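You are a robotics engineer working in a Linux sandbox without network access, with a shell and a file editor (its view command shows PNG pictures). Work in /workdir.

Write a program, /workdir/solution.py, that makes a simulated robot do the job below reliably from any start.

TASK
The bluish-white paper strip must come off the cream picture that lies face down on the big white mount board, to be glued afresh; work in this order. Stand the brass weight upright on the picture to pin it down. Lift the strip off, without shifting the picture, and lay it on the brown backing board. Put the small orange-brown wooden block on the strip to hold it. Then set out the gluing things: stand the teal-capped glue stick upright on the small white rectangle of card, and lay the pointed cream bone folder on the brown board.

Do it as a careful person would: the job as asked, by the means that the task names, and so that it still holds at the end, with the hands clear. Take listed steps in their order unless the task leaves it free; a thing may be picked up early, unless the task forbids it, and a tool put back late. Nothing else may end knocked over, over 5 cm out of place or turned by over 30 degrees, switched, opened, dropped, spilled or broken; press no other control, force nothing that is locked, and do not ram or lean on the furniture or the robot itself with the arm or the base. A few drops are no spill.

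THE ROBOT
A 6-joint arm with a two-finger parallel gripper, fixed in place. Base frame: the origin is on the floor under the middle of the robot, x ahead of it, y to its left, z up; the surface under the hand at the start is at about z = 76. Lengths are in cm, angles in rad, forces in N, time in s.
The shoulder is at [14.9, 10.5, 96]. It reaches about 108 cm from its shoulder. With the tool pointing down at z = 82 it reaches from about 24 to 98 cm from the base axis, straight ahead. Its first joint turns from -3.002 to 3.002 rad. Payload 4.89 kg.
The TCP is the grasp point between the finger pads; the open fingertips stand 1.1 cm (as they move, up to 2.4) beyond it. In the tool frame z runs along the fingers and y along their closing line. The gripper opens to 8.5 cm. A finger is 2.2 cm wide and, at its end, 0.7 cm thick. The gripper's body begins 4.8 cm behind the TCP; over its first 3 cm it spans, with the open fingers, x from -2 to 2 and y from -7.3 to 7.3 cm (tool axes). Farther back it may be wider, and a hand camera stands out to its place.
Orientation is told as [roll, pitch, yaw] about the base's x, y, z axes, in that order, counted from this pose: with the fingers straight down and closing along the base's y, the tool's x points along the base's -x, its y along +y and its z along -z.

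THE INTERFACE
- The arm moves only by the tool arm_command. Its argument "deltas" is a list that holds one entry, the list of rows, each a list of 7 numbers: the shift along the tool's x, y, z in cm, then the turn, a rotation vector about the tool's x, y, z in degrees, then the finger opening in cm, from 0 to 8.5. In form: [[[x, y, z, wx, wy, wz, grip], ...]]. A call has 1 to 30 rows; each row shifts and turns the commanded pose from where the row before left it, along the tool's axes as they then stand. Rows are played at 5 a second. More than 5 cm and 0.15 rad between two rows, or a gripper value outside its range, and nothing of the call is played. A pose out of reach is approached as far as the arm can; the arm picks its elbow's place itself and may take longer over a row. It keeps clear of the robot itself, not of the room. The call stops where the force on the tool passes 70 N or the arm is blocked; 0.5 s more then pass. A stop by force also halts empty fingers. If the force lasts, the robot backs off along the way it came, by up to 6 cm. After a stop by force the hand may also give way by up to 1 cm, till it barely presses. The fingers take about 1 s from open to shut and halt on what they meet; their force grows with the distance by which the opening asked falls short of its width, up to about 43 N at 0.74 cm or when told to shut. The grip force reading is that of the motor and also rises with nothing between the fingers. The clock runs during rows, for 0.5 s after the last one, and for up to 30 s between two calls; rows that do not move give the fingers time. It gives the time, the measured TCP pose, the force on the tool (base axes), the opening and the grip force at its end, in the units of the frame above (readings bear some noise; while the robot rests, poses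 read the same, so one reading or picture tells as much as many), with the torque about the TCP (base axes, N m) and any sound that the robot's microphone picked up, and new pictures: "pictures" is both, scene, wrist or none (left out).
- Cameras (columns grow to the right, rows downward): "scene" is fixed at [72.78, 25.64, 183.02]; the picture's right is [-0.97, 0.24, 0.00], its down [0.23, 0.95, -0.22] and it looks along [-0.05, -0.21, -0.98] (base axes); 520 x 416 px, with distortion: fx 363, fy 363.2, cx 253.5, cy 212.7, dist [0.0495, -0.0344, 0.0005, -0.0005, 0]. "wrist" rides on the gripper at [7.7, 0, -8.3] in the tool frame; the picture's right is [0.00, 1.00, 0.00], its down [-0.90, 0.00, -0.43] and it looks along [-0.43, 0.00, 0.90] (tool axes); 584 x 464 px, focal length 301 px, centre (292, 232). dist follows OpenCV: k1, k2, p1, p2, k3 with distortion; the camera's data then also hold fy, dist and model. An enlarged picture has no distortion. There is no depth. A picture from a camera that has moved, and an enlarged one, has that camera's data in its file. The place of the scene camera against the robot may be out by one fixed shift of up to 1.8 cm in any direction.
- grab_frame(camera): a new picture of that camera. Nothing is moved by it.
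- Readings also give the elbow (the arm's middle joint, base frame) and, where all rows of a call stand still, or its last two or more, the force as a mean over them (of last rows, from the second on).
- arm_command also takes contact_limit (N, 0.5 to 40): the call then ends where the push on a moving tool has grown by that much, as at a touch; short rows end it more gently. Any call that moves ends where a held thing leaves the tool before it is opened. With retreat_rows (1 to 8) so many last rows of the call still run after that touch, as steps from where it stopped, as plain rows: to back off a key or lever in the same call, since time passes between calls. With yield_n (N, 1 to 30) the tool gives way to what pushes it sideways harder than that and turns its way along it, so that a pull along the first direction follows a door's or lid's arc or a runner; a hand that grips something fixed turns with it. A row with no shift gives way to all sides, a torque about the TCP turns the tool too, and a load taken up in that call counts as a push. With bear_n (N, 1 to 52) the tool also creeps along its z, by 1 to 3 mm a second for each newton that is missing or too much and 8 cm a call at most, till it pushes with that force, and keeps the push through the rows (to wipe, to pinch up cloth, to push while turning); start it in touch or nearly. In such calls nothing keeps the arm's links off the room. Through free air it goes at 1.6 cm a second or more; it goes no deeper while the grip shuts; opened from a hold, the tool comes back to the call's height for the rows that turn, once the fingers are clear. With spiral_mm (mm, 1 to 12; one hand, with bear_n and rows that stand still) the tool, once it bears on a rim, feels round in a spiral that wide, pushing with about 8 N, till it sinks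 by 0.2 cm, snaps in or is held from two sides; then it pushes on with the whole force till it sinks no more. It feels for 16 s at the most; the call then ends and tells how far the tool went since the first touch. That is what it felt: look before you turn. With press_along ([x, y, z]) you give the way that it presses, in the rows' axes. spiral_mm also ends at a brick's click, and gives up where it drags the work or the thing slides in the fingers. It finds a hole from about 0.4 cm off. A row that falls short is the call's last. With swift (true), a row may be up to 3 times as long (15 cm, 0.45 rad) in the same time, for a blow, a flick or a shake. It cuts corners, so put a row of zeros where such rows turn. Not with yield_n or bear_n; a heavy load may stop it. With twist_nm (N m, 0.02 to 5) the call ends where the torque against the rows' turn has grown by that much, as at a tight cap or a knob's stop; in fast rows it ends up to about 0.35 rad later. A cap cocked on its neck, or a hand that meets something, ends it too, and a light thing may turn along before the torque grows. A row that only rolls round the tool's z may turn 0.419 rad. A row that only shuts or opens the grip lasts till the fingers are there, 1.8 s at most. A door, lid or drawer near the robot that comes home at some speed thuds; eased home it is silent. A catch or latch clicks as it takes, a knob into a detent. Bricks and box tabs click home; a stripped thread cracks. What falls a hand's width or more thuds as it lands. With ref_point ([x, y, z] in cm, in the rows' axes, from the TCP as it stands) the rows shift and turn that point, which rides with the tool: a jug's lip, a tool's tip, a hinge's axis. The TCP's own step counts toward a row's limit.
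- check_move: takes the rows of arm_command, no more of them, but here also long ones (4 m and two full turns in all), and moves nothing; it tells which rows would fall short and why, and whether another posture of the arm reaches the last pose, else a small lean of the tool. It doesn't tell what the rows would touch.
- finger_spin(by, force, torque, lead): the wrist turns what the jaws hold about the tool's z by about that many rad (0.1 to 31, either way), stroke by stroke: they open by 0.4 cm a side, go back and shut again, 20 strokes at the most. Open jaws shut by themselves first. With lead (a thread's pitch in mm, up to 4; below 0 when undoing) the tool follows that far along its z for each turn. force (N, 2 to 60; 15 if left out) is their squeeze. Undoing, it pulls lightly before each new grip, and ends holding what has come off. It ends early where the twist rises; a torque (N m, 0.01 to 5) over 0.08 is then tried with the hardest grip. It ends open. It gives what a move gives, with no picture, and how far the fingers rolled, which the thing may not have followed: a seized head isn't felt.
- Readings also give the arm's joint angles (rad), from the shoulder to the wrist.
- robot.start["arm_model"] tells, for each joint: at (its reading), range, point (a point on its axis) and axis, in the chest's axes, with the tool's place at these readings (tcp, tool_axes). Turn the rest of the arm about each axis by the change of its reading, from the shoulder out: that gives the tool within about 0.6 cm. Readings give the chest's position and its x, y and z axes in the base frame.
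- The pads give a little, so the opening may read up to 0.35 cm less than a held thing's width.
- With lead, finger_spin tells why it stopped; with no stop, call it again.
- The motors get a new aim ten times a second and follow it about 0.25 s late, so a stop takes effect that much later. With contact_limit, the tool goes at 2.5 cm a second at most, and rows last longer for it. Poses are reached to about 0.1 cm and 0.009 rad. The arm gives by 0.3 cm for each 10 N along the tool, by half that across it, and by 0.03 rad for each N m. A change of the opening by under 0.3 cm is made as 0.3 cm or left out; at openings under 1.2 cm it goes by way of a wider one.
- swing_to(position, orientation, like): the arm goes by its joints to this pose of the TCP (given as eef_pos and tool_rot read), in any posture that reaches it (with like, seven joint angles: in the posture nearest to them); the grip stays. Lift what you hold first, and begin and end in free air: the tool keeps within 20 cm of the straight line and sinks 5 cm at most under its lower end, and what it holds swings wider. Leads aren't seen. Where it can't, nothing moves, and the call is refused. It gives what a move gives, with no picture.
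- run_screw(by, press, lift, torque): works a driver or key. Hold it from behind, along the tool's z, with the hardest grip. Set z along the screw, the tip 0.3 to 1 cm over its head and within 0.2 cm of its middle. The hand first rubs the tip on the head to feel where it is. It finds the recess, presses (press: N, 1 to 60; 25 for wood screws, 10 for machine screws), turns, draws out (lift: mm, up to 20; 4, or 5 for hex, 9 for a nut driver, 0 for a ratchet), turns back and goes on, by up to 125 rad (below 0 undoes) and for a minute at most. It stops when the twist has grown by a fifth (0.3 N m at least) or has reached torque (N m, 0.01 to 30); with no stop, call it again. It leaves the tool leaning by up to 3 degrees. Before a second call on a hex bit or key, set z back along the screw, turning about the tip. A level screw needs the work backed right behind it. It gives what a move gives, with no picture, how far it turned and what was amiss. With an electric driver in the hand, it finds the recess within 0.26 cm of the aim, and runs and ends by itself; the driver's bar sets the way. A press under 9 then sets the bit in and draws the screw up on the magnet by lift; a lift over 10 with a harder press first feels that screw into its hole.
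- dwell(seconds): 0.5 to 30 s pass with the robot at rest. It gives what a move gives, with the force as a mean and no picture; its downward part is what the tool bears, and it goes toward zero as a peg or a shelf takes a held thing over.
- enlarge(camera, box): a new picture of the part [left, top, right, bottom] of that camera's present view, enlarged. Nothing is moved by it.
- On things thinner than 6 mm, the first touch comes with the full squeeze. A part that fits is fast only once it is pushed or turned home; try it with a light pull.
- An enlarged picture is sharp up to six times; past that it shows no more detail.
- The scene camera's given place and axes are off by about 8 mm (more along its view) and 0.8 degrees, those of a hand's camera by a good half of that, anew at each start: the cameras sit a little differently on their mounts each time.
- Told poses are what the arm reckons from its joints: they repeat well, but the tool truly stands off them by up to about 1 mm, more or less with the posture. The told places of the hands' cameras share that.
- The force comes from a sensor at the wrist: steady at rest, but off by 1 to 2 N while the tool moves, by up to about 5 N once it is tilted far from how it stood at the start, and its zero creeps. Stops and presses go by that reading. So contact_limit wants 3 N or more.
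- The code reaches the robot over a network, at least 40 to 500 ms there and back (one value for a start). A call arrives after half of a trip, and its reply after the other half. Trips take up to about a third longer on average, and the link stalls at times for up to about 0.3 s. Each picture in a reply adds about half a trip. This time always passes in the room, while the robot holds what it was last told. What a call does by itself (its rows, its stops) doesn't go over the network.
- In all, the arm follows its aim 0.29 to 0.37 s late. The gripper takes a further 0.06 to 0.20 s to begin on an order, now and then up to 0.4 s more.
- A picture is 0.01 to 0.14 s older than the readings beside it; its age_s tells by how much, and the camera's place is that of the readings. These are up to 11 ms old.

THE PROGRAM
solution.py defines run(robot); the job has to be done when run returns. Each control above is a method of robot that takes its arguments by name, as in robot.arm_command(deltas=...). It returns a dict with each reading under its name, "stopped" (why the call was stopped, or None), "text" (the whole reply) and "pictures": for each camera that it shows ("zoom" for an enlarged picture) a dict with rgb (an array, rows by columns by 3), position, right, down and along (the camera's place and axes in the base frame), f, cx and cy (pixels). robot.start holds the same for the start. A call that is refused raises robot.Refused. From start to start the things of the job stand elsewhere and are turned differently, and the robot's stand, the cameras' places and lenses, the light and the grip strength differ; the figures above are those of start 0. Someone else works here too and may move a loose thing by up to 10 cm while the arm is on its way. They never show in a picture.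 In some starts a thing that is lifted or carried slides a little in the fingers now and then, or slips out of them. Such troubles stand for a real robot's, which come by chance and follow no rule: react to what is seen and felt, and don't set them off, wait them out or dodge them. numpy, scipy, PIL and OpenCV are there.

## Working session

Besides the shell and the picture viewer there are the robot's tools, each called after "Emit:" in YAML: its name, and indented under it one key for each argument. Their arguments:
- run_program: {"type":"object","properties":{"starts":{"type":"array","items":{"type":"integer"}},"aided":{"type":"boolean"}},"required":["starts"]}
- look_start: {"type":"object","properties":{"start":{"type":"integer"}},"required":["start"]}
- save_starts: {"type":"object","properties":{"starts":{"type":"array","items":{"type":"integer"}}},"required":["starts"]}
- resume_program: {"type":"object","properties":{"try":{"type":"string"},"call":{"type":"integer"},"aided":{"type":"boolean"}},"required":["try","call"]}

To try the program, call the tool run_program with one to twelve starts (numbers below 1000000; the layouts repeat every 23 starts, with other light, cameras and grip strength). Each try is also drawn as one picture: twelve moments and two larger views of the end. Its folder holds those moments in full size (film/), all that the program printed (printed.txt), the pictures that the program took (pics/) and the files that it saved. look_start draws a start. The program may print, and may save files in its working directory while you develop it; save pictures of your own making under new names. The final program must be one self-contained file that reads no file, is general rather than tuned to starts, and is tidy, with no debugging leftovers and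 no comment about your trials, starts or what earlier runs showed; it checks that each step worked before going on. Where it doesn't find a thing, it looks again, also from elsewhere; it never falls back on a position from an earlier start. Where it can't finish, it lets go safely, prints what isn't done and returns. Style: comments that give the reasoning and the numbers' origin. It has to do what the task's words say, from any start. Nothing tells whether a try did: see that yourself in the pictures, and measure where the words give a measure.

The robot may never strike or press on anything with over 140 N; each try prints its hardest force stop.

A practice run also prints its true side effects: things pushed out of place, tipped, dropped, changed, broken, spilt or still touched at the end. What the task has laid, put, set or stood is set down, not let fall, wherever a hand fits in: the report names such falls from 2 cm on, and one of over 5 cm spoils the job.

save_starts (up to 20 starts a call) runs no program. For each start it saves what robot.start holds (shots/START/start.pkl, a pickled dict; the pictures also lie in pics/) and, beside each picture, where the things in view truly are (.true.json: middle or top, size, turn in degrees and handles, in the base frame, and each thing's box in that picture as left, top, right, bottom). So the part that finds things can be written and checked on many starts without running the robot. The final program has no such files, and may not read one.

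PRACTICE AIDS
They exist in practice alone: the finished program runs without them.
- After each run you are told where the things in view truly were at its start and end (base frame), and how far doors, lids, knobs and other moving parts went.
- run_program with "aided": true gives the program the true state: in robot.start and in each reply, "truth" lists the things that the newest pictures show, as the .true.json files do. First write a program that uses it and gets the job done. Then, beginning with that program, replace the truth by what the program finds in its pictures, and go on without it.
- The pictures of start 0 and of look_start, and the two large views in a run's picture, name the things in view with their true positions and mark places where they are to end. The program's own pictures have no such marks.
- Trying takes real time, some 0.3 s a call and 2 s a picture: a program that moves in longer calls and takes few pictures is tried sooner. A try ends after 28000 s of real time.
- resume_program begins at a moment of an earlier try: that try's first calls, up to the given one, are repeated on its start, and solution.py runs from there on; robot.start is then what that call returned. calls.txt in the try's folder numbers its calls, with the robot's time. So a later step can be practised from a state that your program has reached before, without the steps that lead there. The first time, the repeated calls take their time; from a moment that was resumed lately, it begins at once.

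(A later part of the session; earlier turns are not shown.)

```bash
cd /workdir && cat build.sh && wc -l dev/p*.py dev/hook.py && cat dev/p1_vision.py
```

```text
#!/bin/sh
cd /workdir; cat dev/p1_vision.py dev/p2_arm.py dev/p3_job.py > dev/sol.py
if [ "$1" = final ]; then cp dev/sol.py solution.py; else cat dev/sol.py dev/hook.py > solution.py; fi
python3 -c "import ast;ast.parse(open('solution.py').read())"
  528 dev/p1_vision.py
  189 dev/p2_arm.py
  666 dev/p3_job.py
   90 dev/hook.py
 1473 total
"""Take the paper strip off the picture and set out the gluing things.

The fixed camera tells roughly where things are; the hand camera, calibrated on the
mount board, measures each thing just before it is gripped and checks it once it is
set down. Things are carried low, so that one which slips hardly falls, and are set
down by touch. Lengths are in cm, angles in rad, forces in N.
"""
from dataclasses import dataclass, replace
from functools import cached_property
from itertools import product

import cv2
import numpy as np
from scipy.optimize import least_squares
from scipy.spatial.transform import Rotation

TABLE = 76.0  # height of the table top, from the task's description

# Length, width and height of the things, as measured. "mount" is the white mount
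# board, "board" the brown backing board, "card" the small white rectangle.
SIZE = {
    "mount": (36.5, 23.4, 0.1),
    "board": (36.5, 23.4, 0.3),
    "card": (17.0, 8.0, 0.1),
    "strip": (29.7, 4.7, 0.2),
    "weight": (5.0, 5.0, 4.4),
    "block": (7.5, 2.0, 1.4),
    "glue": (2.5, 2.5, 9.7),
    "folder": (15.1, 2.2, 0.6),
}
FLAT = ("mount", "board", "card", "strip")
DISC_HEIGHT = 2.0  # the weight is a disc this high with a knob on it
CAP_LENGTH = 3.6  # the teal part of the glue stick
CLUTTER = 3.4  # height taken for all that has no name here; that of the picture frame
# A thing in plain view scores 0.8 to 1 in agreement(); look-alikes stay under these.
LEAST_SCORE = {"mount": 0.55, "board": 0.55, "card": 0.62, "strip": 0.55,
               "weight": 0.5, "block": 0.55, "folder": 0.65}


# ---------------------------------------------------------------- geometry

def unit(angle):
    return np.array([np.cos(angle), np.sin(angle)])


def wrap(angle, period=2 * np.pi):
    return (angle + period / 2) % period - period / 2


def ramp(value, zero_at, one_at):
    """A soft threshold, rising or falling from 0 to 1 between the two values."""
    return np.clip((value - zero_at) / (one_at - zero_at), 0.0, 1.0)


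def at_height(xy, z):
    return np.concatenate([xy, np.full(xy.shape[:-1] + (1,), z)], axis=-1)


def grid(centre, radius, step):
    """A square of table points; x runs along the rows' index, y along the columns'."""
    ticks = np.arange(-round(radius / step), round(radius / step) + 1) * step
    return centre + np.stack(np.meshgrid(ticks, ticks, indexing="ij"), axis=-1)


@dataclass
class Thing:
    """A thing on the table: a box with its length along `angle`."""
    name: str
    xy: np.ndarray
    angle: float
    length: float
    width: float
    height: float

    @classmethod
    def at(cls, name, xy, angle=0.0):
        return cls(name, np.array(xy, float), angle, *SIZE[name])

    @property
    def axes(self):
        return np.array([unit(self.angle), unit(self.angle + np.pi / 2)])

    @property
    def half(self):
        return np.array([self.length, self.width]) / 2

    @property
    def is_round(self):
        return self.length == self.width

    def world(self, local):
        return self.xy + np.asarray(local) @ self.axes

    def local(self, xy):
        return (np.asarray(xy) - self.xy) @ self.axes.T

    def depth(self, xy):
        """How far points lie inside the footprint; below 0 they are outside."""
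        local = np.abs(self.local(xy))
        if self.is_round:
            return self.width / 2 - np.linalg.norm(local, axis=-1)
        return (self.half - local).min(axis=-1)

    def outline(self, grow=0.0):
        """Points round the footprint, at most about 1 cm apart."""
        a, b = self.half + grow
        if self.is_round:
            return self.xy + a * unit(np.linspace(0, 2 * np.pi, 16, endpoint=False)).T
        ends = np.array([(a, b), (-a, b), (-a, -b), (a, -b), (a, b)])
        return self.world(np.vstack([np.linspace(p, q, int(np.abs(q - p).max()) + 2)
                                     for p, q in zip(ends, ends[1:])]))

    def solid(self, grow=0.0):
        """Points whose hull is the space that the thing takes up."""
        outline = self.outline(grow)
        return np.vstack([at_height(outline, TABLE), at_height(outline, TABLE + self.height + grow)])

    def lies_like(self, other):
        """Whether two sightings differ by no more than errors of measuring."""
        return (self.height == other.height and np.linalg.norm(self.xy - other.xy) < 1.5
                and (self.is_round or abs(wrap(self.angle - other.angle, np.pi)) < 0.2))


# ---------------------------------------------------------------- pictures

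def local_mean(values, mask, default, reach):
    """The mean of the masked pixels within `reach` px, or `default` far from any."""
    box = (2 * int(reach / 2) + 1,) * 2
    total, weight = (cv2.blur(cv2.blur(m.astype(np.float32), box), box) for m in (mask * values, mask))
    return (total + 0.02 * default) / (weight + 0.02)


class View:
    """A picture, its camera, and how much each pixel looks like each material."""

    def __init__(self, picture, fix, blockers=(), table_colour=None):
        """`fix` corrects the camera's told pose. `blockers` are sets of points whose
        hulls (the hand, a held thing) hide the table. `table_colour`, from a wide view
        of the same camera, helps out where little of the table shows."""
        self.picture = picture
        self.matrix = np.array([[picture["f"], 0, picture["cx"]],
                                [0, picture.get("fy", picture["f"]), picture["cy"]], [0, 0, 1.0]])
        self.dist = np.array(picture.get("dist", np.zeros(5)), float)
        self.correct(fix)
        self.hidden = self.covered(blockers, margin=14)  # px; about the camera's mounting error
        self._classify(table_colour)

    def correct(self, fix):
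        """Shift (first three numbers) and turn the told camera along its own axes."""
        told = np.column_stack([self.picture[k] for k in ("right", "down", "along")])
        self.position = np.array(self.picture["position"]) + told @ fix[:3]
        self.axes = told @ Rotation.from_rotvec(fix[3:]).as_matrix()

    def pixels(self, points):
        """Where points appear; those beside or behind the camera land far outside."""
        seen = (points - self.position) @ self.axes
        x, y = (np.clip(seen[..., i] / np.maximum(seen[..., 2], 0.5), -8, 8) for i in (0, 1))
        k1, k2, p1, p2, k3 = self.dist
        r = np.minimum(x * x + y * y, 1.2)  # the lens model only holds within the picture
        gain = 1 + r * (k1 + r * (k2 + r * k3))
        x, y = (x * gain + 2 * p1 * x * y + p2 * (r + 2 * x * x),
                y * gain + 2 * p2 * x * y + p1 * (r + 2 * y * y))
        return np.stack([x, y], axis=-1) * np.diag(self.matrix)[:2] + self.matrix[:2, 2]

    def ground(self, pixels, z):
        """Where the rays through these pixels meet the level plane at height z."""
        flat = cv2.undistortPoints(np.reshape(pixels, (-1, 1, 2)).astype(float), self.matrix, self.dist)
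        rays = at_height(flat[:, 0], 1.0) @ self.axes.T
        return self.position[:2] + rays[:, :2] * (z - self.position[2]) / rays[:, 2:]

    def covered(self, hulls, margin):
        """Mask of the pixels covered by the hulls of these sets of points."""
        mask = np.zeros(self.picture["rgb"].shape[:2], np.uint8)
        for points in hulls:
            hull = cv2.convexHull(np.round(self.pixels(points)).astype(np.int32))
            cv2.fillConvexPoly(mask, hull, 1)
        return cv2.dilate(mask, np.ones((2 * margin + 1,) * 2, np.uint8)) > 0

    def sample(self, field, xy, z):
        """A field's values over a 2-D array of table points; NaN where they aren't seen."""
        uv = self.pixels(at_height(xy, z)).astype(np.float32)
        field = np.where(self.hidden, np.nan, field).astype(np.float32)
        return cv2.remap(field, uv, None, cv2.INTER_LINEAR, borderValue=float("nan"))

    def tint(self, channel):
        """The logarithm of red (0) or blue (2) over green, which shadows leave alone."""
        return cv2.GaussianBlur(np.log(self.rgb[..., channel] / self.rgb[..., 1]), (0, 0), 1.1)

    def _classify(self, colour):
        """Exposure and colour cast vary, so the dark grey table is the reference for both.
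        Against it paper is 3 to 4 times as bright, and the hues (degrees) are: wooden
        floor 25, block 30, brown board 35, brass 40 to 55, pencil 150, teal cap 185."""
        raw = cv2.GaussianBlur(self.picture["rgb"].astype(np.float32), (0, 0), 0.8) + 1
        bright = raw.mean(axis=2)
        raw_sat = np.ptp(raw, axis=2) / raw.max(axis=2)
        grey = ~self.hidden & (raw_sat < 0.35)
        prior = np.empty((0, 3)) if colour is None else np.tile(colour, (bright.size // 25, 1))
        usual = np.percentile(bright[grey], 8) if colour is None else colour.mean()
        for _ in range(3):  # climb from the table's darkest parts to its median
            table = np.vstack([raw[grey & (bright < 1.7 * usual)], prior])
            usual = np.median(table.mean(axis=1))
        cast = np.median(table / table.mean(axis=1, keepdims=True), axis=0)
        self.table_colour = usual * cast
        self.rgb = (raw / cast).astype(np.float32)
        hue, sat, value = cv2.split(cv2.cvtColor(self.rgb, cv2.COLOR_RGB2HSV))
        level = np.full_like(bright, usual)
        for _ in range(4):  # follow the table into pools of light, but not over an edge
            level = local_mean(bright, grey & (sat < 0.2) & (bright < np.minimum(1.45 * level, 190)), usual, 40)

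        paper = np.minimum(3.4 * level, 255.0)  # in a bright picture paper is clipped at 255
        light = ramp(bright, level + 0.25 * (paper - level), level + 0.65 * (paper - level))
        vivid = ramp(sat, 0.24, 0.36) * ramp(value, 0.7 * level, 1.1 * level)
        self.hue = hue
        self.red_clipped = raw[..., 0] > 245
        self.overexposed = cv2.blur(raw[..., 1], (5, 5)) > 254
        self.white = light * ramp(np.minimum(sat, raw_sat), 0.32, 0.22)  # clipped paper has no cast
        self.table = (1 - light) * (1 - vivid)
        self.warm = vivid * ramp(hue, 12, 18) * ramp(hue, 75, 65)
        self.brown = self.warm * ramp(hue, 29, 32) * ramp(hue, 43, 39) * ramp(sat, 0.33, 0.41)
        self.orange = self.warm * ramp(hue, 42, 37) * ramp(sat, 0.36, 0.44)
        self.brass = self.warm * ramp(hue, 33, 37)
        self.teal = (ramp(sat, 0.24, 0.36) * ramp(value, 0.3 * level, 0.5 * level)  # dark in the hand's shadow
                     * ramp(hue, 165, 172) * ramp(hue, 198, 193))


def stencil(thing, xy):
    """Which of these points lie on the thing, and which in a narrow ring round it."""
    depth = thing.depth(xy)
    return depth > 0, (depth < -0.15) & (depth > -0.15 - np.clip(thing.width / 4, 0.9, 1.6))


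def spacing(thing):
    """A grid step that resolves the thing, and a radius that holds it and its ring."""
    return float(np.clip(thing.width / 12, 0.3, 0.8)), np.linalg.norm(thing.half) + 1.8


def agreement(view, thing, fields, z):
    """How well the first of `fields` fills the thing's footprint and the second rings it:
    the score over the seen parts (-1 to 1), and the share that is seen."""
    step, extent = spacing(thing)
    points = grid(thing.xy, extent, step)
    values = [view.sample(field, points, z)[part] for field, part in zip(fields, stencil(thing, points))]
    share = min(np.isfinite(v).mean() for v in values)
    return (sum(np.nanmean(v) for v in values) - 1 if share else -1.0), share


def match(view, like, fields, z, radius):
    """The pose within `radius` of `like` that agrees best with the two fields.
    Unseen parts count as neutral."""
    step, extent = spacing(like)
    points = grid(like.xy, radius + extent, step)
    votes = [np.nan_to_num(2 * view.sample(field, points, z) - 1) for field in fields]
    distance = np.linalg.norm(points - like.xy, axis=-1)
    bias = np.where(distance <= radius, -0.03 * distance / radius, -9.0)  # breaks ties
    best, best_total = None, -np.inf
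    # Between two angles tried, the thing's ends move by about two cells.
    turns = 1 if like.is_round else int(np.pi * like.length / (4 * step))
    for angle in like.angle + wrap(np.arange(turns) * np.pi / turns, np.pi):
        kernels = stencil(replace(like, angle=angle), grid(like.xy, extent, step))
        total = bias + sum(cv2.filter2D(v, -1, (k / k.sum()).astype(np.float32))
                           for v, k in zip(votes, kernels))
        cell = np.unravel_index(np.argmax(total), total.shape)
        if total[cell] > best_total:
            best, best_total = replace(like, xy=points[cell], angle=angle), total[cell]
    return best


def edge_points(view, thing, field, z, reach):
    """Where `field` falls off within `reach` of the thing's outline.
    Returns the points and, for each, the outward normal in the thing's own axes."""
    if thing.is_round:
        normals = unit(np.linspace(0, 2 * np.pi, 48, endpoint=False)).T
        feet = normals * thing.width / 2
    else:
        feet, normals = [], []
        for normal in np.array([(1.0, 0), (-1, 0), (0, 1), (0, -1)]):
            side = np.abs(normal[::-1]) * thing.half
            for share in np.linspace(-0.85, 0.85, int(np.clip(3 * side.max(), 5, 30))):
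                feet.append(normal * thing.half + share * side)
                normals.append(normal)
        feet, normals = np.array(feet), np.array(normals)
    offsets = np.linspace(-reach, reach, 41)
    profiles = view.sample(field, thing.world(feet[:, None] + offsets[:, None] * normals[:, None]), z)
    # Across a clean step from 1 to 0, the profile's mean tells where the step is.
    clean = (np.isfinite(profiles).all(axis=1) & (profiles[:, :4].mean(axis=1) > 0.7)
             & (profiles[:, -4:].mean(axis=1) < 0.3))
    shifts = (2 * profiles[clean].mean(axis=1) - 1) * reach
    return thing.world(feet[clean] + shifts[:, None] * normals[clean]), normals[clean]


def edge_errors(thing, points, normals, grow):
    """How far edge points lie outside the outline, grown by `grow` along each own axis."""
    half = thing.half + grow
    expected = half.mean() if thing.is_round else np.abs(normals) @ half
    return (thing.local(points) * normals).sum(axis=1) - expected


def refine(view, thing, field, z):
    """Fit a matched thing to its edges. Its size may give a little, since side faces
    and blur widen its image."""
    for reach in (min(1.5, 0.4 * thing.width), min(0.8, 0.3 * thing.width)):
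        points, normals = edge_points(view, thing, field, z, reach)
        if len(points) < 8:
            break

        def moved(q, start=thing):
            return replace(start, xy=start.xy + q[:2], angle=start.angle + q[2] * (not start.is_round))

        def errors(q):
            return np.r_[edge_errors(moved(q), points, normals, q[3:]), 0.03 * q[:3], 0.3 * q[3:]]

        thing = moved(least_squares(errors, np.zeros(5), loss="soft_l1", f_scale=0.05).x)
    return thing


def calibrate(views, mounts, shift_error, turn_error, known=None):
    """The correction to a camera's told pose under which its views of the mount board
    agree with each other and with the board's size (and its `known` pose, if given).
    `mounts` is the board as found in each view. Returns the correction and the board."""
    z = TABLE + SIZE["mount"][2]
    first = known or mounts[0]
    edges = []
    for view, mount in zip(views, mounts):
        mount = replace(mount, angle=first.angle + wrap(mount.angle - first.angle, np.pi))
        points, normals = edge_points(view, mount, view.white, z, 0.8)
        edges.append((view.pixels(at_height(points, z)), normals))
    spread = np.r_[[shift_error] * 3, [turn_error] * 3, [1e-3 if known else 10.0] * 3, 0.05, 0.05]

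    def board(q):
        return replace(first, xy=first.xy + q[6:8], angle=first.angle + q[8])

    def errors(q):
        parts = [q / spread]
        for view, (pixels, normals) in zip(views, edges):
            view.correct(q[:6])
            parts.append(edge_errors(board(q), view.ground(pixels, z), normals, q[9:]) / 0.1)
        return np.concatenate(parts)

    q = least_squares(errors, np.zeros(11), x_scale=np.minimum(spread, 1), loss="soft_l1").x
    errors(q)  # leaves the views corrected
    return q[:6], board(q)


def strip_field(view, mount):
    """The strip reflects 4 % less red and green than the picture, so it is bluer than its
    surroundings; less so in a bright picture, and not at all where green is overexposed.
    Shadows are bluer too, but lack red only, hence both tints are summed.
    The mount board's rim is left out, and off that board the strip is simply white."""
    off_mount = ~view.covered([mount.solid(0.5)], 0)
    inner = view.covered([at_height(mount.outline(-1.5), TABLE)], 0)
    paper = inner & ~view.hidden & (view.white > 0.9)
    if paper.sum() < 500:
        return view.white * off_mount
    tint = cv2.GaussianBlur(view.tint(2) + view.tint(0), (0, 0), 1.5)
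    usual = np.median(tint[paper])
    reach = 1.2 * SIZE["strip"][1] * view.matrix[0, 0] / (view.position[2] - TABLE)
    level = local_mean(tint, paper & (np.abs(tint - usual) < 0.1), usual, reach)
    bluer = np.where(view.overexposed, np.nan, ramp(tint - level, -0.002, 0.006))
    return view.white * np.where(inner, bluer, off_mount)


def against(view, field, grounds, ground_field, tint, difference):
    """`field`, but over the look-alike `grounds` only where `tint` stands out from
    theirs by about `difference`."""
    over = view.covered([ground.solid(0.4) for ground in grounds], 1)
    sample = over & ~view.hidden & (ground_field > 0.9)
    if sample.sum() < 200:
        return field
    return field * np.where(over, ramp(tint - np.median(tint[sample]), 0.35 * difference, 0.75 * difference), 1)


def look_of(view, thing, known):
    """The fields expected on and round a thing, and the height at which its outline
    shows. `known` holds the things found before, which tell look-alikes apart."""
    board = [known[name] for name in ("board",) if name in known]
    papers = [known[name] for name in ("mount", "card", "strip") if name in known]
    if thing.name == "strip":
        inside = strip_field(view, known["mount"])
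    elif thing.name == "block":  # 10 % redder than the brown board; in glare, 6 % less blue
        glare = view.red_clipped & view.covered([ground.solid() for ground in board], 0)
        inside = np.maximum(against(view, view.orange, board, view.warm, view.tint(0), 0.1),
                            against(view, view.warm * glare, board, view.warm, view.tint(2), -0.06))
    elif thing.name == "weight":  # 7 degrees yellower than it
        inside = against(view, view.brass, board, view.warm, view.hue, 7.0)
    elif thing.name == "folder":  # 9 % less blue than paper
        inside = against(view, view.white, papers, view.white, view.tint(2), -0.09)
    else:
        inside = view.brown if thing.name == "board" else view.white
    # A ring of table rules out the mat in the picture frame and paper on the floor.
    outside = view.table if thing.name in ("mount", "card") else 1 - np.nan_to_num(inside)
    return (inside, outside), TABLE + (thing.height if thing.name in FLAT else min(thing.height, 3.2) / 2)


def lying_glue(view, pixels, last_xy):
    """The glue stick lying on its side, from its cap's pixels; `angle` points to the cap."""
    width, _, length = SIZE["glue"]
    z = TABLE + width / 2
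    cap = view.ground(pixels, z)
    middle = cap.mean(axis=0)
    axis = np.linalg.svd(cap - middle, full_matrices=False)[2][0]

    def stick(angle):
        return Thing("glue", middle - (length - CAP_LENGTH) / 2 * unit(angle), angle, length, width, width)

    def merit(angle):
        """The body is white with table beside it. Where paper lies all round, the cap's
        own shape and the place from which the stick fell have to decide."""
        score, _ = agreement(view, stick(angle), (np.maximum(view.white, view.teal), 1 - view.white), z)
        away = np.sign(unit(angle) @ (middle - last_xy))
        return score + 0.3 * abs(unit(angle) @ axis) + 0.04 * away

    return stick(max(np.radians(np.arange(0, 360, 3)), key=merit))


def find_glue(view, like, radius):
    """The glue stick, by its teal cap. The cap's top is always well lit, so a standing
    stick is placed by that top's far edge. A cap that looks too narrow for that height
    is farther away: the stick lies. Only a close camera can tell this."""
    count, labels = cv2.connectedComponents(((view.teal > 0.5) & ~view.hidden).astype(np.uint8))
    rim = cv2.dilate(np.pad(view.hidden[1:-1, 1:-1], 1, constant_values=True).astype(np.uint8), None) > 0
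    areas = np.bincount(labels.ravel())
    for label in sorted(range(1, count), key=lambda k: -areas[k]):
        if areas[label] < 12 or rim[labels == label].any():
            continue
        pixels = np.argwhere(labels == label)[:, ::-1]
        cap = view.ground(pixels, TABLE + SIZE["glue"][2])
        sides = cv2.minAreaRect(cap.astype(np.float32))[1]
        if not (0.9 < min(sides) < 3.4 and max(sides) < 9):
            continue
        if min(sides) < 2.0 and view.position[2] < TABLE + 40:
            glue = lying_glue(view, pixels, like.xy)
        else:
            x, y = cap.mean(axis=0) - view.position[:2]
            ray = Thing.at("glue", view.position[:2], np.arctan2(y, x))
            along, across = ray.local(cap).T
            # The top's edge is rounded, so it shows 1.15 cm from the axis.
            glue = Thing.at("glue", ray.world((along.max() - 1.15, (across.min() + across.max()) / 2)))
        if np.linalg.norm(glue.xy - like.xy) < radius:
            return glue
    return None


def find(view, like, known, radius):
    """The thing within `radius` of the pose `like`, or None."""
    if like.name == "glue":
        return find_glue(view, like, radius)
    fields, z = look_of(view, like, known)
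    thing = match(view, like, fields, z, radius)
    (score, share), (old_score, old_share) = (agreement(view, t, fields, z) for t in (thing, like))
    # A glimpse can confirm a pose, but it takes about half of a thing to find a new one.
    if old_share > 0.2 and old_score > max(score - 0.03, 0.75):
        thing = like
    elif share < 0.45 or score < LEAST_SCORE[like.name]:
        return None
    return refine(view, thing, np.nan_to_num(fields[0]), z)


def cap_of(glue):
    """Points whose hull is the glue stick's cap."""
    if glue.is_round:
        return np.maximum(glue.solid(), (-np.inf, -np.inf, TABLE + glue.height - CAP_LENGTH))
    return replace(glue, xy=glue.world(((glue.length - CAP_LENGTH) / 2, 0)), length=CAP_LENGTH).solid()


def cap_has_sunk(view, cap):
    """Whether the teal cap reaches 0.7 cm lower than the points `cap`. Its lower edge is
    the sharp one, and the hand camera shows that edge uppermost."""
    _, _, blobs, _ = cv2.connectedComponentsWithStats((view.teal > 0.5).astype(np.uint8))
    tops = blobs[1:, cv2.CC_STAT_TOP][blobs[1:, cv2.CC_STAT_AREA] > 500]  # not the label's letters
    return bool(np.any(tops < view.pixels(cap - (0, 0, 0.7))[:, 1].min()))


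def is_gone(view, thing, known, radius):
    """Whether a close view, much of it hidden by the fingers, shows that the thing is no
    longer where it was."""
    if thing.name == "glue":
        teal = view.teal[view.covered([cap_of(thing)], 0) & ~view.hidden]
        return teal.size > 100 and teal.mean() < 0.3
    fields, z = look_of(view, thing, known)
    score, share = agreement(view, thing, fields, z)
    elsewhere, _ = agreement(view, match(view, thing, fields, z, radius), fields, z)
    # Glare can wash a thing's colour out; it then still differs from the table round it.
    contrast, _ = agreement(view, thing, (1 - view.table, view.table), z)
    return share > 0.15 and max(score, contrast) < max(0.35, elsewhere - 0.25)


class Clutter:
    """A map of whatever stands on the table besides the known things."""
    CELL = 0.4
    RADIUS = 80.0

    def __init__(self, centre):
        self.cells = grid(centre, self.RADIUS, self.CELL)
        self.taken = np.zeros(self.cells.shape[:2], np.uint8)
        self.seen = np.zeros(self.cells.shape[:2], bool)

    def note(self, view, things):
        """Slanting rays smear tall things out, so they only fill in what is still unknown."""
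        explained = view.covered([thing.solid(0.8) for thing in things], 2)
        value = view.sample((1 - view.table) * ~explained, self.cells, TABLE)
        steep = np.linalg.norm(self.cells - view.position[:2], axis=-1) < 1.2 * (view.position[2] - TABLE)
        fresh = np.isfinite(value) & (steep | ~self.seen)
        self.taken[fresh] = value[fresh] > 0.6
        self.seen |= fresh

    @property
    def blobs(self):
        """The taken cells without specks and hairlines."""
        eroded = cv2.erode(self.taken, np.ones((2, 2), np.uint8), anchor=(0, 0))
        return cv2.dilate(eroded, np.ones((2, 2), np.uint8), anchor=(1, 1))

    def rims(self):
        blobs = self.blobs
        return self.cells[blobs > cv2.erode(blobs, None)]

    def relief(self, things, margin):
        """A function that gives the height of the tallest thing within `margin` of table
        points. What has never been seen counts as taken."""
        top = CLUTTER * np.maximum(self.blobs, ~self.seen).astype(np.float32)
        for thing in things:
            top = np.maximum(top, np.float32(thing.height) * (thing.depth(self.cells) > 0))
        size = 2 * round(margin / self.CELL) + 1
        top = cv2.dilate(top, cv2.getStructuringElement(cv2.MORPH_ELLIPSE, (size, size)))

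        def height(xy):
            i, j = np.clip(np.round((xy - self.cells[0, 0]) / self.CELL).astype(int), 0, len(top) - 1).T
            return top[i, j]
        return height
```

```bash
cd /workdir && cat dev/p2_arm.py
```

```text
# ---------------------------------------------------------------- the hand and the arm

FULLY_OPEN = 8.5
PAD_HALF_WIDTH = 1.1


def tip_length(opening):
    """How far the fingertips stand beyond the TCP, measured by touching the table."""
    return float(np.interp(opening, [0, 2, 3, 4, 5, 6.5, 8.5], [2.4, 2.4, 2.35, 2.23, 2.09, 1.74, 1.06]))


def hand_boxes(opening):
    """The half of the hand at y > 0, as (low, high) corners in tool axes; measured in
    side views of the hand."""
    y, tip = opening / 2, tip_length(opening)
    return np.array([
        [(-1.1, y, tip - 3.8), (1.1, y + 0.7, tip)],  # pad
        [(-1.1, y + 0.7, tip - 4.3), (1.1, y + 1.4, tip - 0.6)],  # its backing
        [(-1.9, y - 0.2, tip - 6.0), (1.9, y + 3.2, tip - 3.9)],  # knuckle
        [(-2.0, 0.0, -9.6), (2.0, 6.3 + 0.12 * opening, tip - 6.0)],  # links and palm
        [(-3.8, 0.0, -20.0), (3.8, 3.8, -10.3)],  # body
        [(-5.8, 0.0, -12.4), (-2.9, 1.9, -8.5)],  # box on its side
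        [(2.9, 0.0, -12.0), (10.0, 1.6, -8.2)],  # camera
    ])


def hand_points(opening):
    """Points about 1 cm apart all through the parts of the hand that come near the table."""
    boxes = np.delete(hand_boxes(opening), 4, axis=0)
    half = np.array([point for low, high in boxes for point in product(
        *(np.linspace(a, b, int(b - a) + 2) for a, b in zip(low[:2], high[:2])), (low[2], high[2]))])
    return np.vstack([half, half * (1, -1, 1)])


@dataclass
class Pose:
    """A pose of the TCP. The fingers close across `yaw`, the camera trails behind, and
    `lean` tips the fingers forward about their closing line."""
    p: np.ndarray
    yaw: float
    lean: float = 0.0
    roll: float = 0.0

    @cached_property
    def axes(self):
        turn = Rotation.from_euler("xyz", [self.roll, -self.lean, self.yaw])
        return turn.as_matrix() @ np.diag([-1.0, 1.0, -1.0])

    def shifted(self, x=0.0, y=0.0, z=0.0):
        return replace(self, p=self.p + (x, y, z))

    def at_z(self, z):
        return self.shifted(z=z - self.p[2])

    def carried(self, start, end):
        """This pose after the thing in its fingers has gone from `start` to `end`."""
        if end.height > start.height:  # stood up by a quarter turn about the closing line
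            up, back = start.local(self.p[:2])[0] + start.length / 2, self.p[2] - TABLE - start.height / 2
            return Pose(np.r_[end.world((-back, 0)), TABLE + up], end.angle, self.lean + np.pi / 2)
        return replace(self, p=np.r_[end.world(start.local(self.p[:2])), self.p[2]],
                       yaw=self.yaw + end.angle - start.angle)

    def clearance(self, opening, points):
        """The least distance from the hand to these points."""
        local = (points - self.p) @ self.axes
        local[:, 1] = np.abs(local[:, 1])
        low, high = hand_boxes(opening).transpose(1, 0, 2)[:, :, None]
        gaps = np.maximum(np.maximum(low - local, local - high), 0)
        return float(np.sqrt((gaps ** 2).sum(axis=-1).min(initial=100.0)))


class Arm:
    """Moves by poses in the base frame, and knows what it can reach."""

    def __init__(self, robot):
        self.robot = robot
        self.reading = robot.start
        self.opening = FULLY_OPEN  # the opening last asked for
        model = robot.start["arm_model"]
        base, shoulder, _, elbow, wrist1, wrist2, flange = np.array(model["point"]) + robot.start["chest position"]
        side, link = np.array(model["axis"][1]), np.array(model["axis"][5])
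        self.pivot, self.shoulder_z = base[:2], shoulder[2]
        self.side_offset = (flange - base) @ side
        self.span = sum(np.linalg.norm(np.cross(b - a, side)) for a, b in ((shoulder, elbow), (elbow, wrist1)))
        self.link_length = abs((flange - wrist2) @ link)
        self.hand_length = (model["tcp"] - np.array(model["point"][5])) @ model["axis"][6]

    @property
    def pose(self):
        roll, pitch, yaw = self.reading["tool_rot"]
        return Pose(np.array(self.reading["eef_pos"], float), yaw, -pitch, roll)

    @property
    def width(self):
        return self.reading["width"]

    @property
    def grips(self):
        """Whether something keeps the fingers apart; two layers of paper read 0.16 cm."""
        return self.width > self.opening + (0.12 if self.opening else 0.06)

    def bearing(self, xy):
        """The direction of a point from the first joint's axis."""
        x, y = xy[:2] - self.pivot
        return np.arctan2(y, x)

    def reaches(self, pose):
        """Whether the pose leaves the elbow 1 cm of stretch and the last joint, which
        ends at 3.05 rad, a quarter of a radian."""
        along = pose.axes[:, 2]
        wrist = pose.p - self.hand_length * along
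        radius = np.linalg.norm(wrist[:2] - self.pivot)
        if radius < 28:
            return False
        heading = self.bearing(wrist) - np.arcsin(self.side_offset / radius)
        back = np.cross(np.r_[unit(heading + np.pi / 2), 0], along)
        wrist = wrist + self.link_length * back / np.linalg.norm(back)
        span = np.hypot((wrist[:2] - self.pivot) @ unit(heading), wrist[2] - self.shoulder_z)
        return span < self.span - 1.0 and abs(wrap(pose.yaw - heading)) < 2.8

    def drawn_in(self, pose):
        """The pose, drawn toward the robot as far as it takes to reach it."""
        step = -0.5 * unit(self.bearing(pose.p))
        for count in range(80):
            if self.reaches(pose.shifted(*count * step)):
                return pose.shifted(*count * step)
        return pose

    def play(self, rows, **options):
        """Play rows, 30 to a call. Returns False if the robot stopped them."""
        for first in range(0, len(rows), 30):
            deltas = [[[float(value) for value in row] for row in rows[first:first + 30]]]
            self.reading = self.robot.arm_command(deltas=deltas, pictures="none", **options)
            if self.reading["stopped"]:
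                return False
        return True

    def follow(self, poses, **options):
        rows, here = [], self.pose
        for there in poses:
            turn = Rotation.from_matrix(here.axes.T @ there.axes).as_rotvec(degrees=True)
            rows.append([*(there.p - here.p) @ here.axes, *turn, self.opening])
            here = there
        return self.play(rows, **options)

    def path(self, start, goal, step):
        """Poses at most `step` cm and 0.12 rad apart. Radius and bearing change evenly,
        which keeps a long way as well within reach as its ends are; the yaw counts from
        the bearing, so the last joint never runs into its stop."""
        def polar(pose):
            bearing = self.bearing(pose.p)
            return np.array([np.linalg.norm(pose.p[:2] - self.pivot), bearing, pose.p[2],
                             wrap(pose.yaw - bearing + 0.2) - 0.2, pose.lean, pose.roll])

        first = polar(start)
        change = polar(goal) - first
        change[1] = wrap(change[1])
        way = np.linalg.norm(change[:3] * (1, first[0] + max(change[0], 0), 1))
        turn = np.linalg.norm([change[1] + change[3], change[4], change[5]])
        count = int(max(way / step, turn / 0.12)) + 1
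        steps = first + np.arange(1, count + 1)[:, None] / count * change
        return [Pose(np.r_[self.pivot + radius * unit(bearing), z], bearing + yaw, lean, roll)
                for radius, bearing, z, yaw, lean, roll in steps]

    def move(self, goal, step=3.5, **options):
        return self.follow(self.path(self.pose, goal, step), **options)

    def shift_z(self, dz, step=2.0, **options):
        """Go straight up or down."""
        count = int(np.ceil(abs(dz) / step))
        return self.follow([self.pose.shifted(z=dz * k / count) for k in range(1, count + 1)], **options)

    def touch(self, depth):
        """Sink by up to `depth` till something is felt; True if so. At 0.5 cm/s the
        arm's lag of 0.3 s adds only about 5 N to the 3 N asked for."""
        return not self.shift_z(-depth, step=0.1, contact_limit=3)

    def fingers(self, *openings, **options):
        """Stand still and go through these openings, one to a row."""
        self.opening = openings[-1]
        return self.play([[0] * 6 + [opening] for opening in openings], **options)

    def hand_hulls(self):
        """The fingers and the palm as sets of corners in the base frame."""
        pose = self.pose
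        return [pose.p + np.array(list(product(*box.T))) * (1, side, 1) @ pose.axes.T
                for box in hand_boxes(self.width)[:4] for side in (1, -1)]
```

```bash
cd /workdir && sed -n 1,340p dev/p3_job.py
```

```text
# ---------------------------------------------------------------- carrying low

CARRY_GAP = 1.6  # under a carried thing, over bare table: a slip is then a harmless fall
PASS_GAP = 0.9  # over anything that it has to cross


class Route:
    """A low way for the hand and its load. Tall things are gone round rather than over,
    and the way keeps off the picture where it can."""

    def __init__(self, arm, load, clutter, things, mount):
        """`load` is a set of points on the held thing, in tool axes."""
        self.arm, self.mount = arm, mount
        self.body = np.vstack([load, hand_points(arm.width)])
        # The arm cuts corners, hence 2 cm of margin, save at the ends, which may be tight.
        self.tight, self.wide = (clutter.relief(things, margin) for margin in (0.4, 2.0))
        self.ends = []

    def lowered(self, pose):
        """The pose as low as it may be, and the cost of passing through it."""
        points = self.body @ pose.axes.T
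        from_end = min(np.linalg.norm(pose.p[:2] - end.p[:2]) + 8 * abs(wrap(pose.yaw - end.yaw))
                       for end in self.ends)
        under = (self.tight if from_end < 3 else self.wide)(pose.p[:2] + points[:, :2])
        z = (np.maximum(under + PASS_GAP, CARRY_GAP) - points[:, 2]).max()
        fall = z + points[:, 2].min()
        pose = pose.at_z(TABLE + z)
        return pose, (1 + (fall / 2.5) ** 3 + 2 * (self.mount.depth(pose.p[:2]) > -2)
                      + 1000 * (not self.arm.reaches(pose)))

    def leg(self, start, goal):
        """Rows of 2 cm are 10 cm/s, too slow to tip the glue stick should it land."""
        poses, costs = zip(*map(self.lowered, self.arm.path(start, goal.at_z(start.p[2]), 2.0)))
        return sum(costs), list(poses)

    def search(self, start, goal, depth):
        """The straight leg or the best way by one more point, with its legs improved in turn."""
        cost, poses = self.leg(start, goal)
        if depth == 0 or cost < 1.5 * len(poses):
            return poses
        a, b = start.p[:2], goal.p[:2]
        heading = np.arctan2(*(b - a)[::-1])
        places = [end + 9 * unit(k * np.pi / 4) for end in (a, b) for k in range(8)]
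        places += [(a + b) / 2 + side * unit(heading + np.pi / 2) for side in (0, 7, -7, 14, -14, 22, -22)]
        best = None
        for xy, yaw in product(places, (start.yaw, goal.yaw, start.yaw + wrap(heading - start.yaw, np.pi))):
            via = Pose(np.r_[xy, start.p[2]], yaw, (start.lean + goal.lean) / 2)
            total = self.leg(start, via)[0]
            total += self.leg(via, goal)[0] if total < cost else 0
            if total < cost:
                cost, best = total, via
        return self.search(start, best, depth - 1) + self.search(best, goal, depth - 1) if best else poses

    def to(self, goal):
        """Poses from over the hand's place to over `goal`. The height changes by at most
        2.5 cm a row, and is there a row early since the arm lags."""
        start = self.arm.pose
        self.ends = [start, goal]
        poses = [self.lowered(start)[0]] + self.search(start, goal, 2)
        rows = np.arange(len(poses))
        slack = 2.5 * np.maximum(np.abs(rows[:, None] - rows) - 1, 0)
        heights = (np.array([pose.p[2] for pose in poses]) - slack).max(axis=1)
        return [pose.at_z(z) for pose, z in zip(poses, heights)]


# ---------------------------------------------------------------- the job

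HOVER = TABLE + 14.5  # TCP height at which the fingertips pass 2 cm over the glue stick
SURVEY = TABLE + 25.0  # from here the hand camera takes in a whole board
MOVED = 13.0  # search radius for a thing that someone may have moved by 10 cm
PINCH = 4.2  # shut from this opening, the fingers raise one clean fold in the strip
WIDE_PINCH = 6.2  # over this span the strip buckles with half the force, as 1 / span ** 2
STRIP_HANG = 13.2  # how far the ends of the pinched strip hang below the TCP
STRIP_SPREAD = 8.5  # and how far to each side
RIDGE = (4.0, 4.7, 1.8)  # the size of the fold that stays in the strip
LAID_LENGTH = 28.5  # the strip's length with that fold
ATTEMPTS = 10


class Unfinished(Exception):
    """A step can't be completed."""


@dataclass
class Grasp:
    pose: Pose
    span: float  # the thing's size between the fingers
    opening: float  # on the way in and out
    cost: float

    def in_hand(self, points):
        """Points on the thing, as it lay when it was gripped, in tool axes."""
        return (points - self.pose.p) @ self.pose.axes


def tightness(room):
    """The cost of passing something with less than 2 cm to spare."""
    return 2 * max(0.0, 2 - room) ** 2


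class Job:
    def __init__(self, robot):
        self.robot = robot
        self.arm = Arm(robot)
        self.fix = {"scene": np.zeros(6), "wrist": np.zeros(6)}
        self.first_view = View(robot.start["pictures"]["scene"], self.fix["scene"])
        self.middle = self.first_view.ground(self.first_view.matrix[:2, 2], TABLE)[0]
        self.table_colour = None  # as the hand camera shows it
        self.view = None  # the hand camera's last view
        self.known = {}  # name -> Thing, where last seen
        self.fresh = set()  # things measured from above since anything was last touched
        self.clutter = Clutter(self.middle)
        self.held = None  # the name of the thing in the fingers
        self.load = None  # points on it, in tool axes
        self.set_down = set()  # things that the hand has set down rather than lost
        self.ridge = None  # the fold in the laid strip
        self.missed = {}  # name -> Thing, as it lay when a close view last failed to show it

    # ------------------------------------------------------------ looking

    def glance(self, frames=1):
        """A view of the hand camera; of several frames, the darkest."""
        hulls, pose = self.arm.hand_hulls(), self.arm.pose
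        if self.held:
            hulls.append(pose.p + self.load @ pose.axes.T)
        picture = min((self.robot.grab_frame(camera="wrist")["pictures"]["wrist"] for _ in range(frames)),
                      key=lambda frame: frame["rgb"].mean())
        self.view = View(picture, self.fix["wrist"], hulls, self.table_colour)
        return self.view

    def lying_about(self):
        return [thing for thing in self.known.values() if thing.name != self.held]

    def snap(self, wanted, radius=MOVED):
        """Take a view and measure the wanted thing in it; True if it shows. Other things
        are measured too if they lie steeply below, where perspective does little harm."""
        view, found = self.glance(), False
        if wanted == "strip" and view.overexposed.mean() > 0.1:  # the exposure flickers by some 5 %
            view = self.glance(frames=8)
        for last in self.lying_about():
            steep = np.linalg.norm(last.xy - view.position[:2]) < 0.7 * (view.position[2] - TABLE)
            if last.name == wanted or steep:
                thing = find(view, last, self.known, radius if last.name == wanted else MOVED)
                if thing is not None:
                    self.known[last.name] = thing
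                    found |= last.name == wanted
                    if steep and not self.held:
                        self.fresh.add(last.name)
        self.clutter.note(view, self.lying_about())
        return found

    def rise(self, z=HOVER):
        """Go up to at least this height: straight up as far as that is within reach."""
        pose = self.arm.pose
        if pose.p[2] < TABLE + 7.5:
            self.arm.shift_z(TABLE + 8 - pose.p[2])
        if self.arm.pose.p[2] < z - 0.5:
            self.arm.move(self.arm.drawn_in(pose.at_z(z)))

    def stand_over(self, xy, z=SURVEY, turn=0.0):
        """Bring the camera over a place, with the hand turned by `turn` from the bearing.
        For a far place the tool leans toward it."""
        yaw = self.arm.bearing(xy) + turn
        for lean in (0.0, 0.15, 0.3) if turn == 0 else (0.0,):
            pose = Pose(np.r_[xy - (z - TABLE) * np.tan(lean) * unit(yaw), z], yaw, lean)
            if self.arm.reaches(pose):
                break
        self.rise()
        self.arm.opening = FULLY_OPEN
        self.arm.move(self.arm.drawn_in(pose))

    def from_afar(self, like, radius):
        """Sightings of a thing by the fixed camera, also with the arm drawn aside."""
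        for aside in (0.0, -0.9, 0.9):
            if aside:
                self.stand_over(self.arm.pivot + 45 * unit(self.arm.bearing(self.middle) + aside))
            view = View(self.robot.grab_frame(camera="scene")["pictures"]["scene"], self.fix["scene"])
            thing = find(view, like, self.known, radius)
            if thing is not None:
                yield thing

    def guesses(self, name):
        """Where to look for a thing, as (place, turn of the hand, search radius): where it
        was, where the fixed camera shows it, and last the whole working area. The strip
        is only sought nearby, as the ruler looks like it."""
        if name in self.known:
            yield from ((self.known[name].xy, turn, MOVED + 4 * abs(turn)) for turn in (0.0, 1.2, -1.2))
        if name == "strip":
            return
        yield from ((thing.xy, 0.0, MOVED) for thing in self.from_afar(Thing.at(name, self.middle), 70))
        for aside, radius in product((0.0, -0.45, 0.45), (80, 55)):
            yield self.arm.pivot + radius * unit(self.arm.bearing(self.middle) + aside), 0.0, 30

    def locate(self, name):
        """Find a thing and measure it from above."""
        if name in self.fresh:
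            return self.known[name]
        for xy, turn, radius in self.guesses(name):
            self.known[name] = replace(self.known.get(name) or Thing.at(name, xy), xy=xy)
            self.stand_over(xy, turn=turn)
            if not self.snap(name, radius):
                continue
            if np.linalg.norm(self.known[name].xy - xy) > 8:
                self.stand_over(self.known[name].xy, turn=turn)
                if not self.snap(name):
                    continue
            self.fresh.add(name)
            return self.known[name]
        if name == "strip":  # if it is washed out in the hand camera, the fixed one has to do
            for strip in self.from_afar(self.known[name], MOVED):
                self.known[name] = strip
                return strip
        raise Unfinished(f"the {name} is nowhere to be seen")

    def survey(self):
        """Find everything, and calibrate both cameras on the mount board."""
        scene = self.first_view
        mount = find(scene, Thing.at("mount", self.middle), {}, 70)
        if mount is not None:
            self.known["mount"] = mount
        mount = self.locate("mount")
        # Views from other sides and heights separate the camera's error from the board's place.
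        views, mounts = [self.view], [mount]
        for turn, z in ((1.3, SURVEY - 4), (-1.3, SURVEY + 4)):
            self.stand_over(mount.xy, z, turn)
            if self.snap("mount") and np.linalg.norm(self.known["mount"].xy - mount.xy) < 3:
                views.append(self.view)
                mounts.append(self.known["mount"])
        self.table_colour = np.median([view.table_colour for view in views], axis=0)
        # The spreads are the errors stated for the two cameras' mounts.
        self.fix["wrist"], self.known["mount"] = calibrate(views, mounts, 0.5, 0.008)
        mount = find(scene, mount, {}, 6)
        if mount is not None:
            self.fix["scene"], _ = calibrate([scene], [mount], 1.5, 0.012, self.known["mount"])
        for name in ("board", "card", "weight", "block", "glue", "folder"):
            thing = find(scene, Thing.at(name, self.middle), self.known, 70)
            if thing is not None:
                self.known[name] = thing
        self.clutter = Clutter(self.middle)  # drawn anew, now that the cameras are right
        for view in views:
            self.clutter.note(view, self.lying_about())
        self.known["strip"] = Thing.at("strip", self.known["mount"].xy, self.known["mount"].angle)
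        self.locate("strip")
        for name in ("glue", "weight", "block", "folder", "board"):  # the first move depends on these
            if name not in self.known:
                self.locate(name)

    # ------------------------------------------------------------ planning

    def standing(self, besides):
        """The known things that rise from the table."""
        things = [thing for thing in self.known.values() if thing.name not in FLAT and thing.name != besides]
        return things + ([self.ridge] if self.ridge and besides != "strip" else [])

    def obstacles(self, besides):
        """Points on all that the hand must not touch."""
        rims = self.clutter.rims()
        return np.vstack([at_height(rims, TABLE + h) for h in (0.5, 2.0, CLUTTER)] + [
            at_height(thing.outline(), TABLE + h) for thing in self.standing(besides)
            for h in np.linspace(0.3, thing.height, int(thing.height) + 2)])

    def grasps(self, thing):
        """Ways to take a thing from above, each with a cost. For tight places the fingers
        may come with less play beside it, or take the block by its ends."""
        # The fingertips stop just over the table. The weight is held by its disc.
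        tips, top = (0.4, DISC_HEIGHT) if thing.name == "weight" else (0.15, thing.height)
        yaws = np.arange(24) * np.pi / 12 if thing.is_round else thing.angle + np.array([0, np.pi])
        offsets = (0.0,) if thing.is_round else thing.length * np.array([0, 0.12, -0.12, 0.25, -0.25])
        leans = (0.0, 0.17, -0.17, 0.35, -0.35)
        if thing.name == "glue" and thing.is_round:  # as deep as the pads are long
            tips = thing.height - 3.7
        elif thing.name == "glue":  # a fallen stick: leaning back, so as to lean forward once it stands
            tips, yaws, offsets, leans = 0.3, (thing.angle,), (1.5, 2.5, 0.5), (-0.8, -0.65, -0.95)
        ways = list(product(yaws, offsets, [thing.width], (0.9, 0.5, 0.3)))
        if thing.name == "block":
            ways += [(yaw + np.pi / 2, 0.0, thing.length, 0.45) for yaw in yaws]
        for (yaw, offset, span, play), lean in product(ways, leans):
            z = tips + tip_length(span) * np.cos(lean) + PAD_HALF_WIDTH * abs(np.sin(lean))
            xy = thing.world((offset, 0)) - (z - (tips + top) / 2) * np.tan(lean) * unit(yaw)
            cost = 2 * tightness(play) + 6 * abs(lean - leans[0]) + 0.4 * abs(offset - offsets[0])
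            yield Grasp(Pose(np.r_[xy, TABLE + z], yaw, lean), span, span + 2 * play, cost)

    def pose_cost(self, pose, opening, obstacles):
        """Infinite if the hand can't get there or comes within 0.3 cm of something (about
        the error of the calibrated camera); else it prefers room and a plain wrist."""
        if not (self.arm.reaches(pose) and self.arm.reaches(pose.at_z(max(pose.p[2] + 2, TABLE + 8)))):
            return np.inf
        near = obstacles[np.linalg.norm(obstacles[:, :2] - pose.p[:2], axis=1) < 20]
        room = pose.clearance(opening, near)
        if room < 0.3:
            return np.inf
        return tightness(room) + 0.2 * abs(wrap(pose.yaw - self.arm.bearing(pose.p)))

    def best_spot(self, thing, grasp, spots, obstacles, limit=np.inf):
        """Of `spots`, pairs of a cost and a place for the thing, the cheapest one under
        `limit` for this grasp. Returns its cost and the hand's pose there, or None."""
        best = None
        for cost, spot in sorted(spots, key=lambda pair: pair[0]):
            if cost >= limit:
                break
            pose = grasp.pose.carried(thing, spot)
            cost += self.pose_cost(pose, grasp.opening, obstacles)
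            if cost < limit:
                limit, best = cost, pose
        return limit, best

    def best_grasp(self, thing, grasps, spots):
        """The cheapest grasp, counting what it leaves possible at the destination, or None."""
        obstacles = self.obstacles(thing.name)
        least = min((cost for cost, _ in spots), default=np.inf)
        rated = [(g.cost + self.pose_cost(g.pose, g.opening, obstacles), g) for g in grasps]
        best, limit = None, np.inf
        for cost, grasp in sorted(rated, key=lambda pair: pair[0]):
            if cost + least >= limit:
                break
            rest, pose = self.best_spot(thing, grasp, spots, obstacles, limit - cost)
            if pose is not None:
                best, limit = grasp, cost + rest
        return best

    # ------------------------------------------------------------ picking and placing

    def approach(self, name, grasps, spots, hover):
        """Hover over a thing, lined up for the best grasp. The thing is measured once more
        from there, and the grasp chosen anew if it has been moved meanwhile."""
        for attempt in range(ATTEMPTS):
            thing = self.locate(name)
            grasp = self.best_grasp(thing, grasps(thing), spots())
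            if grasp is None:  # perspective may fake a lack of room, so look from another side
                self.stand_over(thing.xy, turn=1.2 * (-1) ** attempt)
                self.snap(name)
                continue
            self.arm.move(self.arm.drawn_in(grasp.pose.at_z(hover)))
            self.fresh.discard(name)
            seen, now = self.snap(name), self.known[name]
            # A thing that has been found again after a miss just doesn't show from here.
            if now.lies_like(thing) and (seen or attempt):
                grasp.pose = grasp.pose.carried(thing, now)
```

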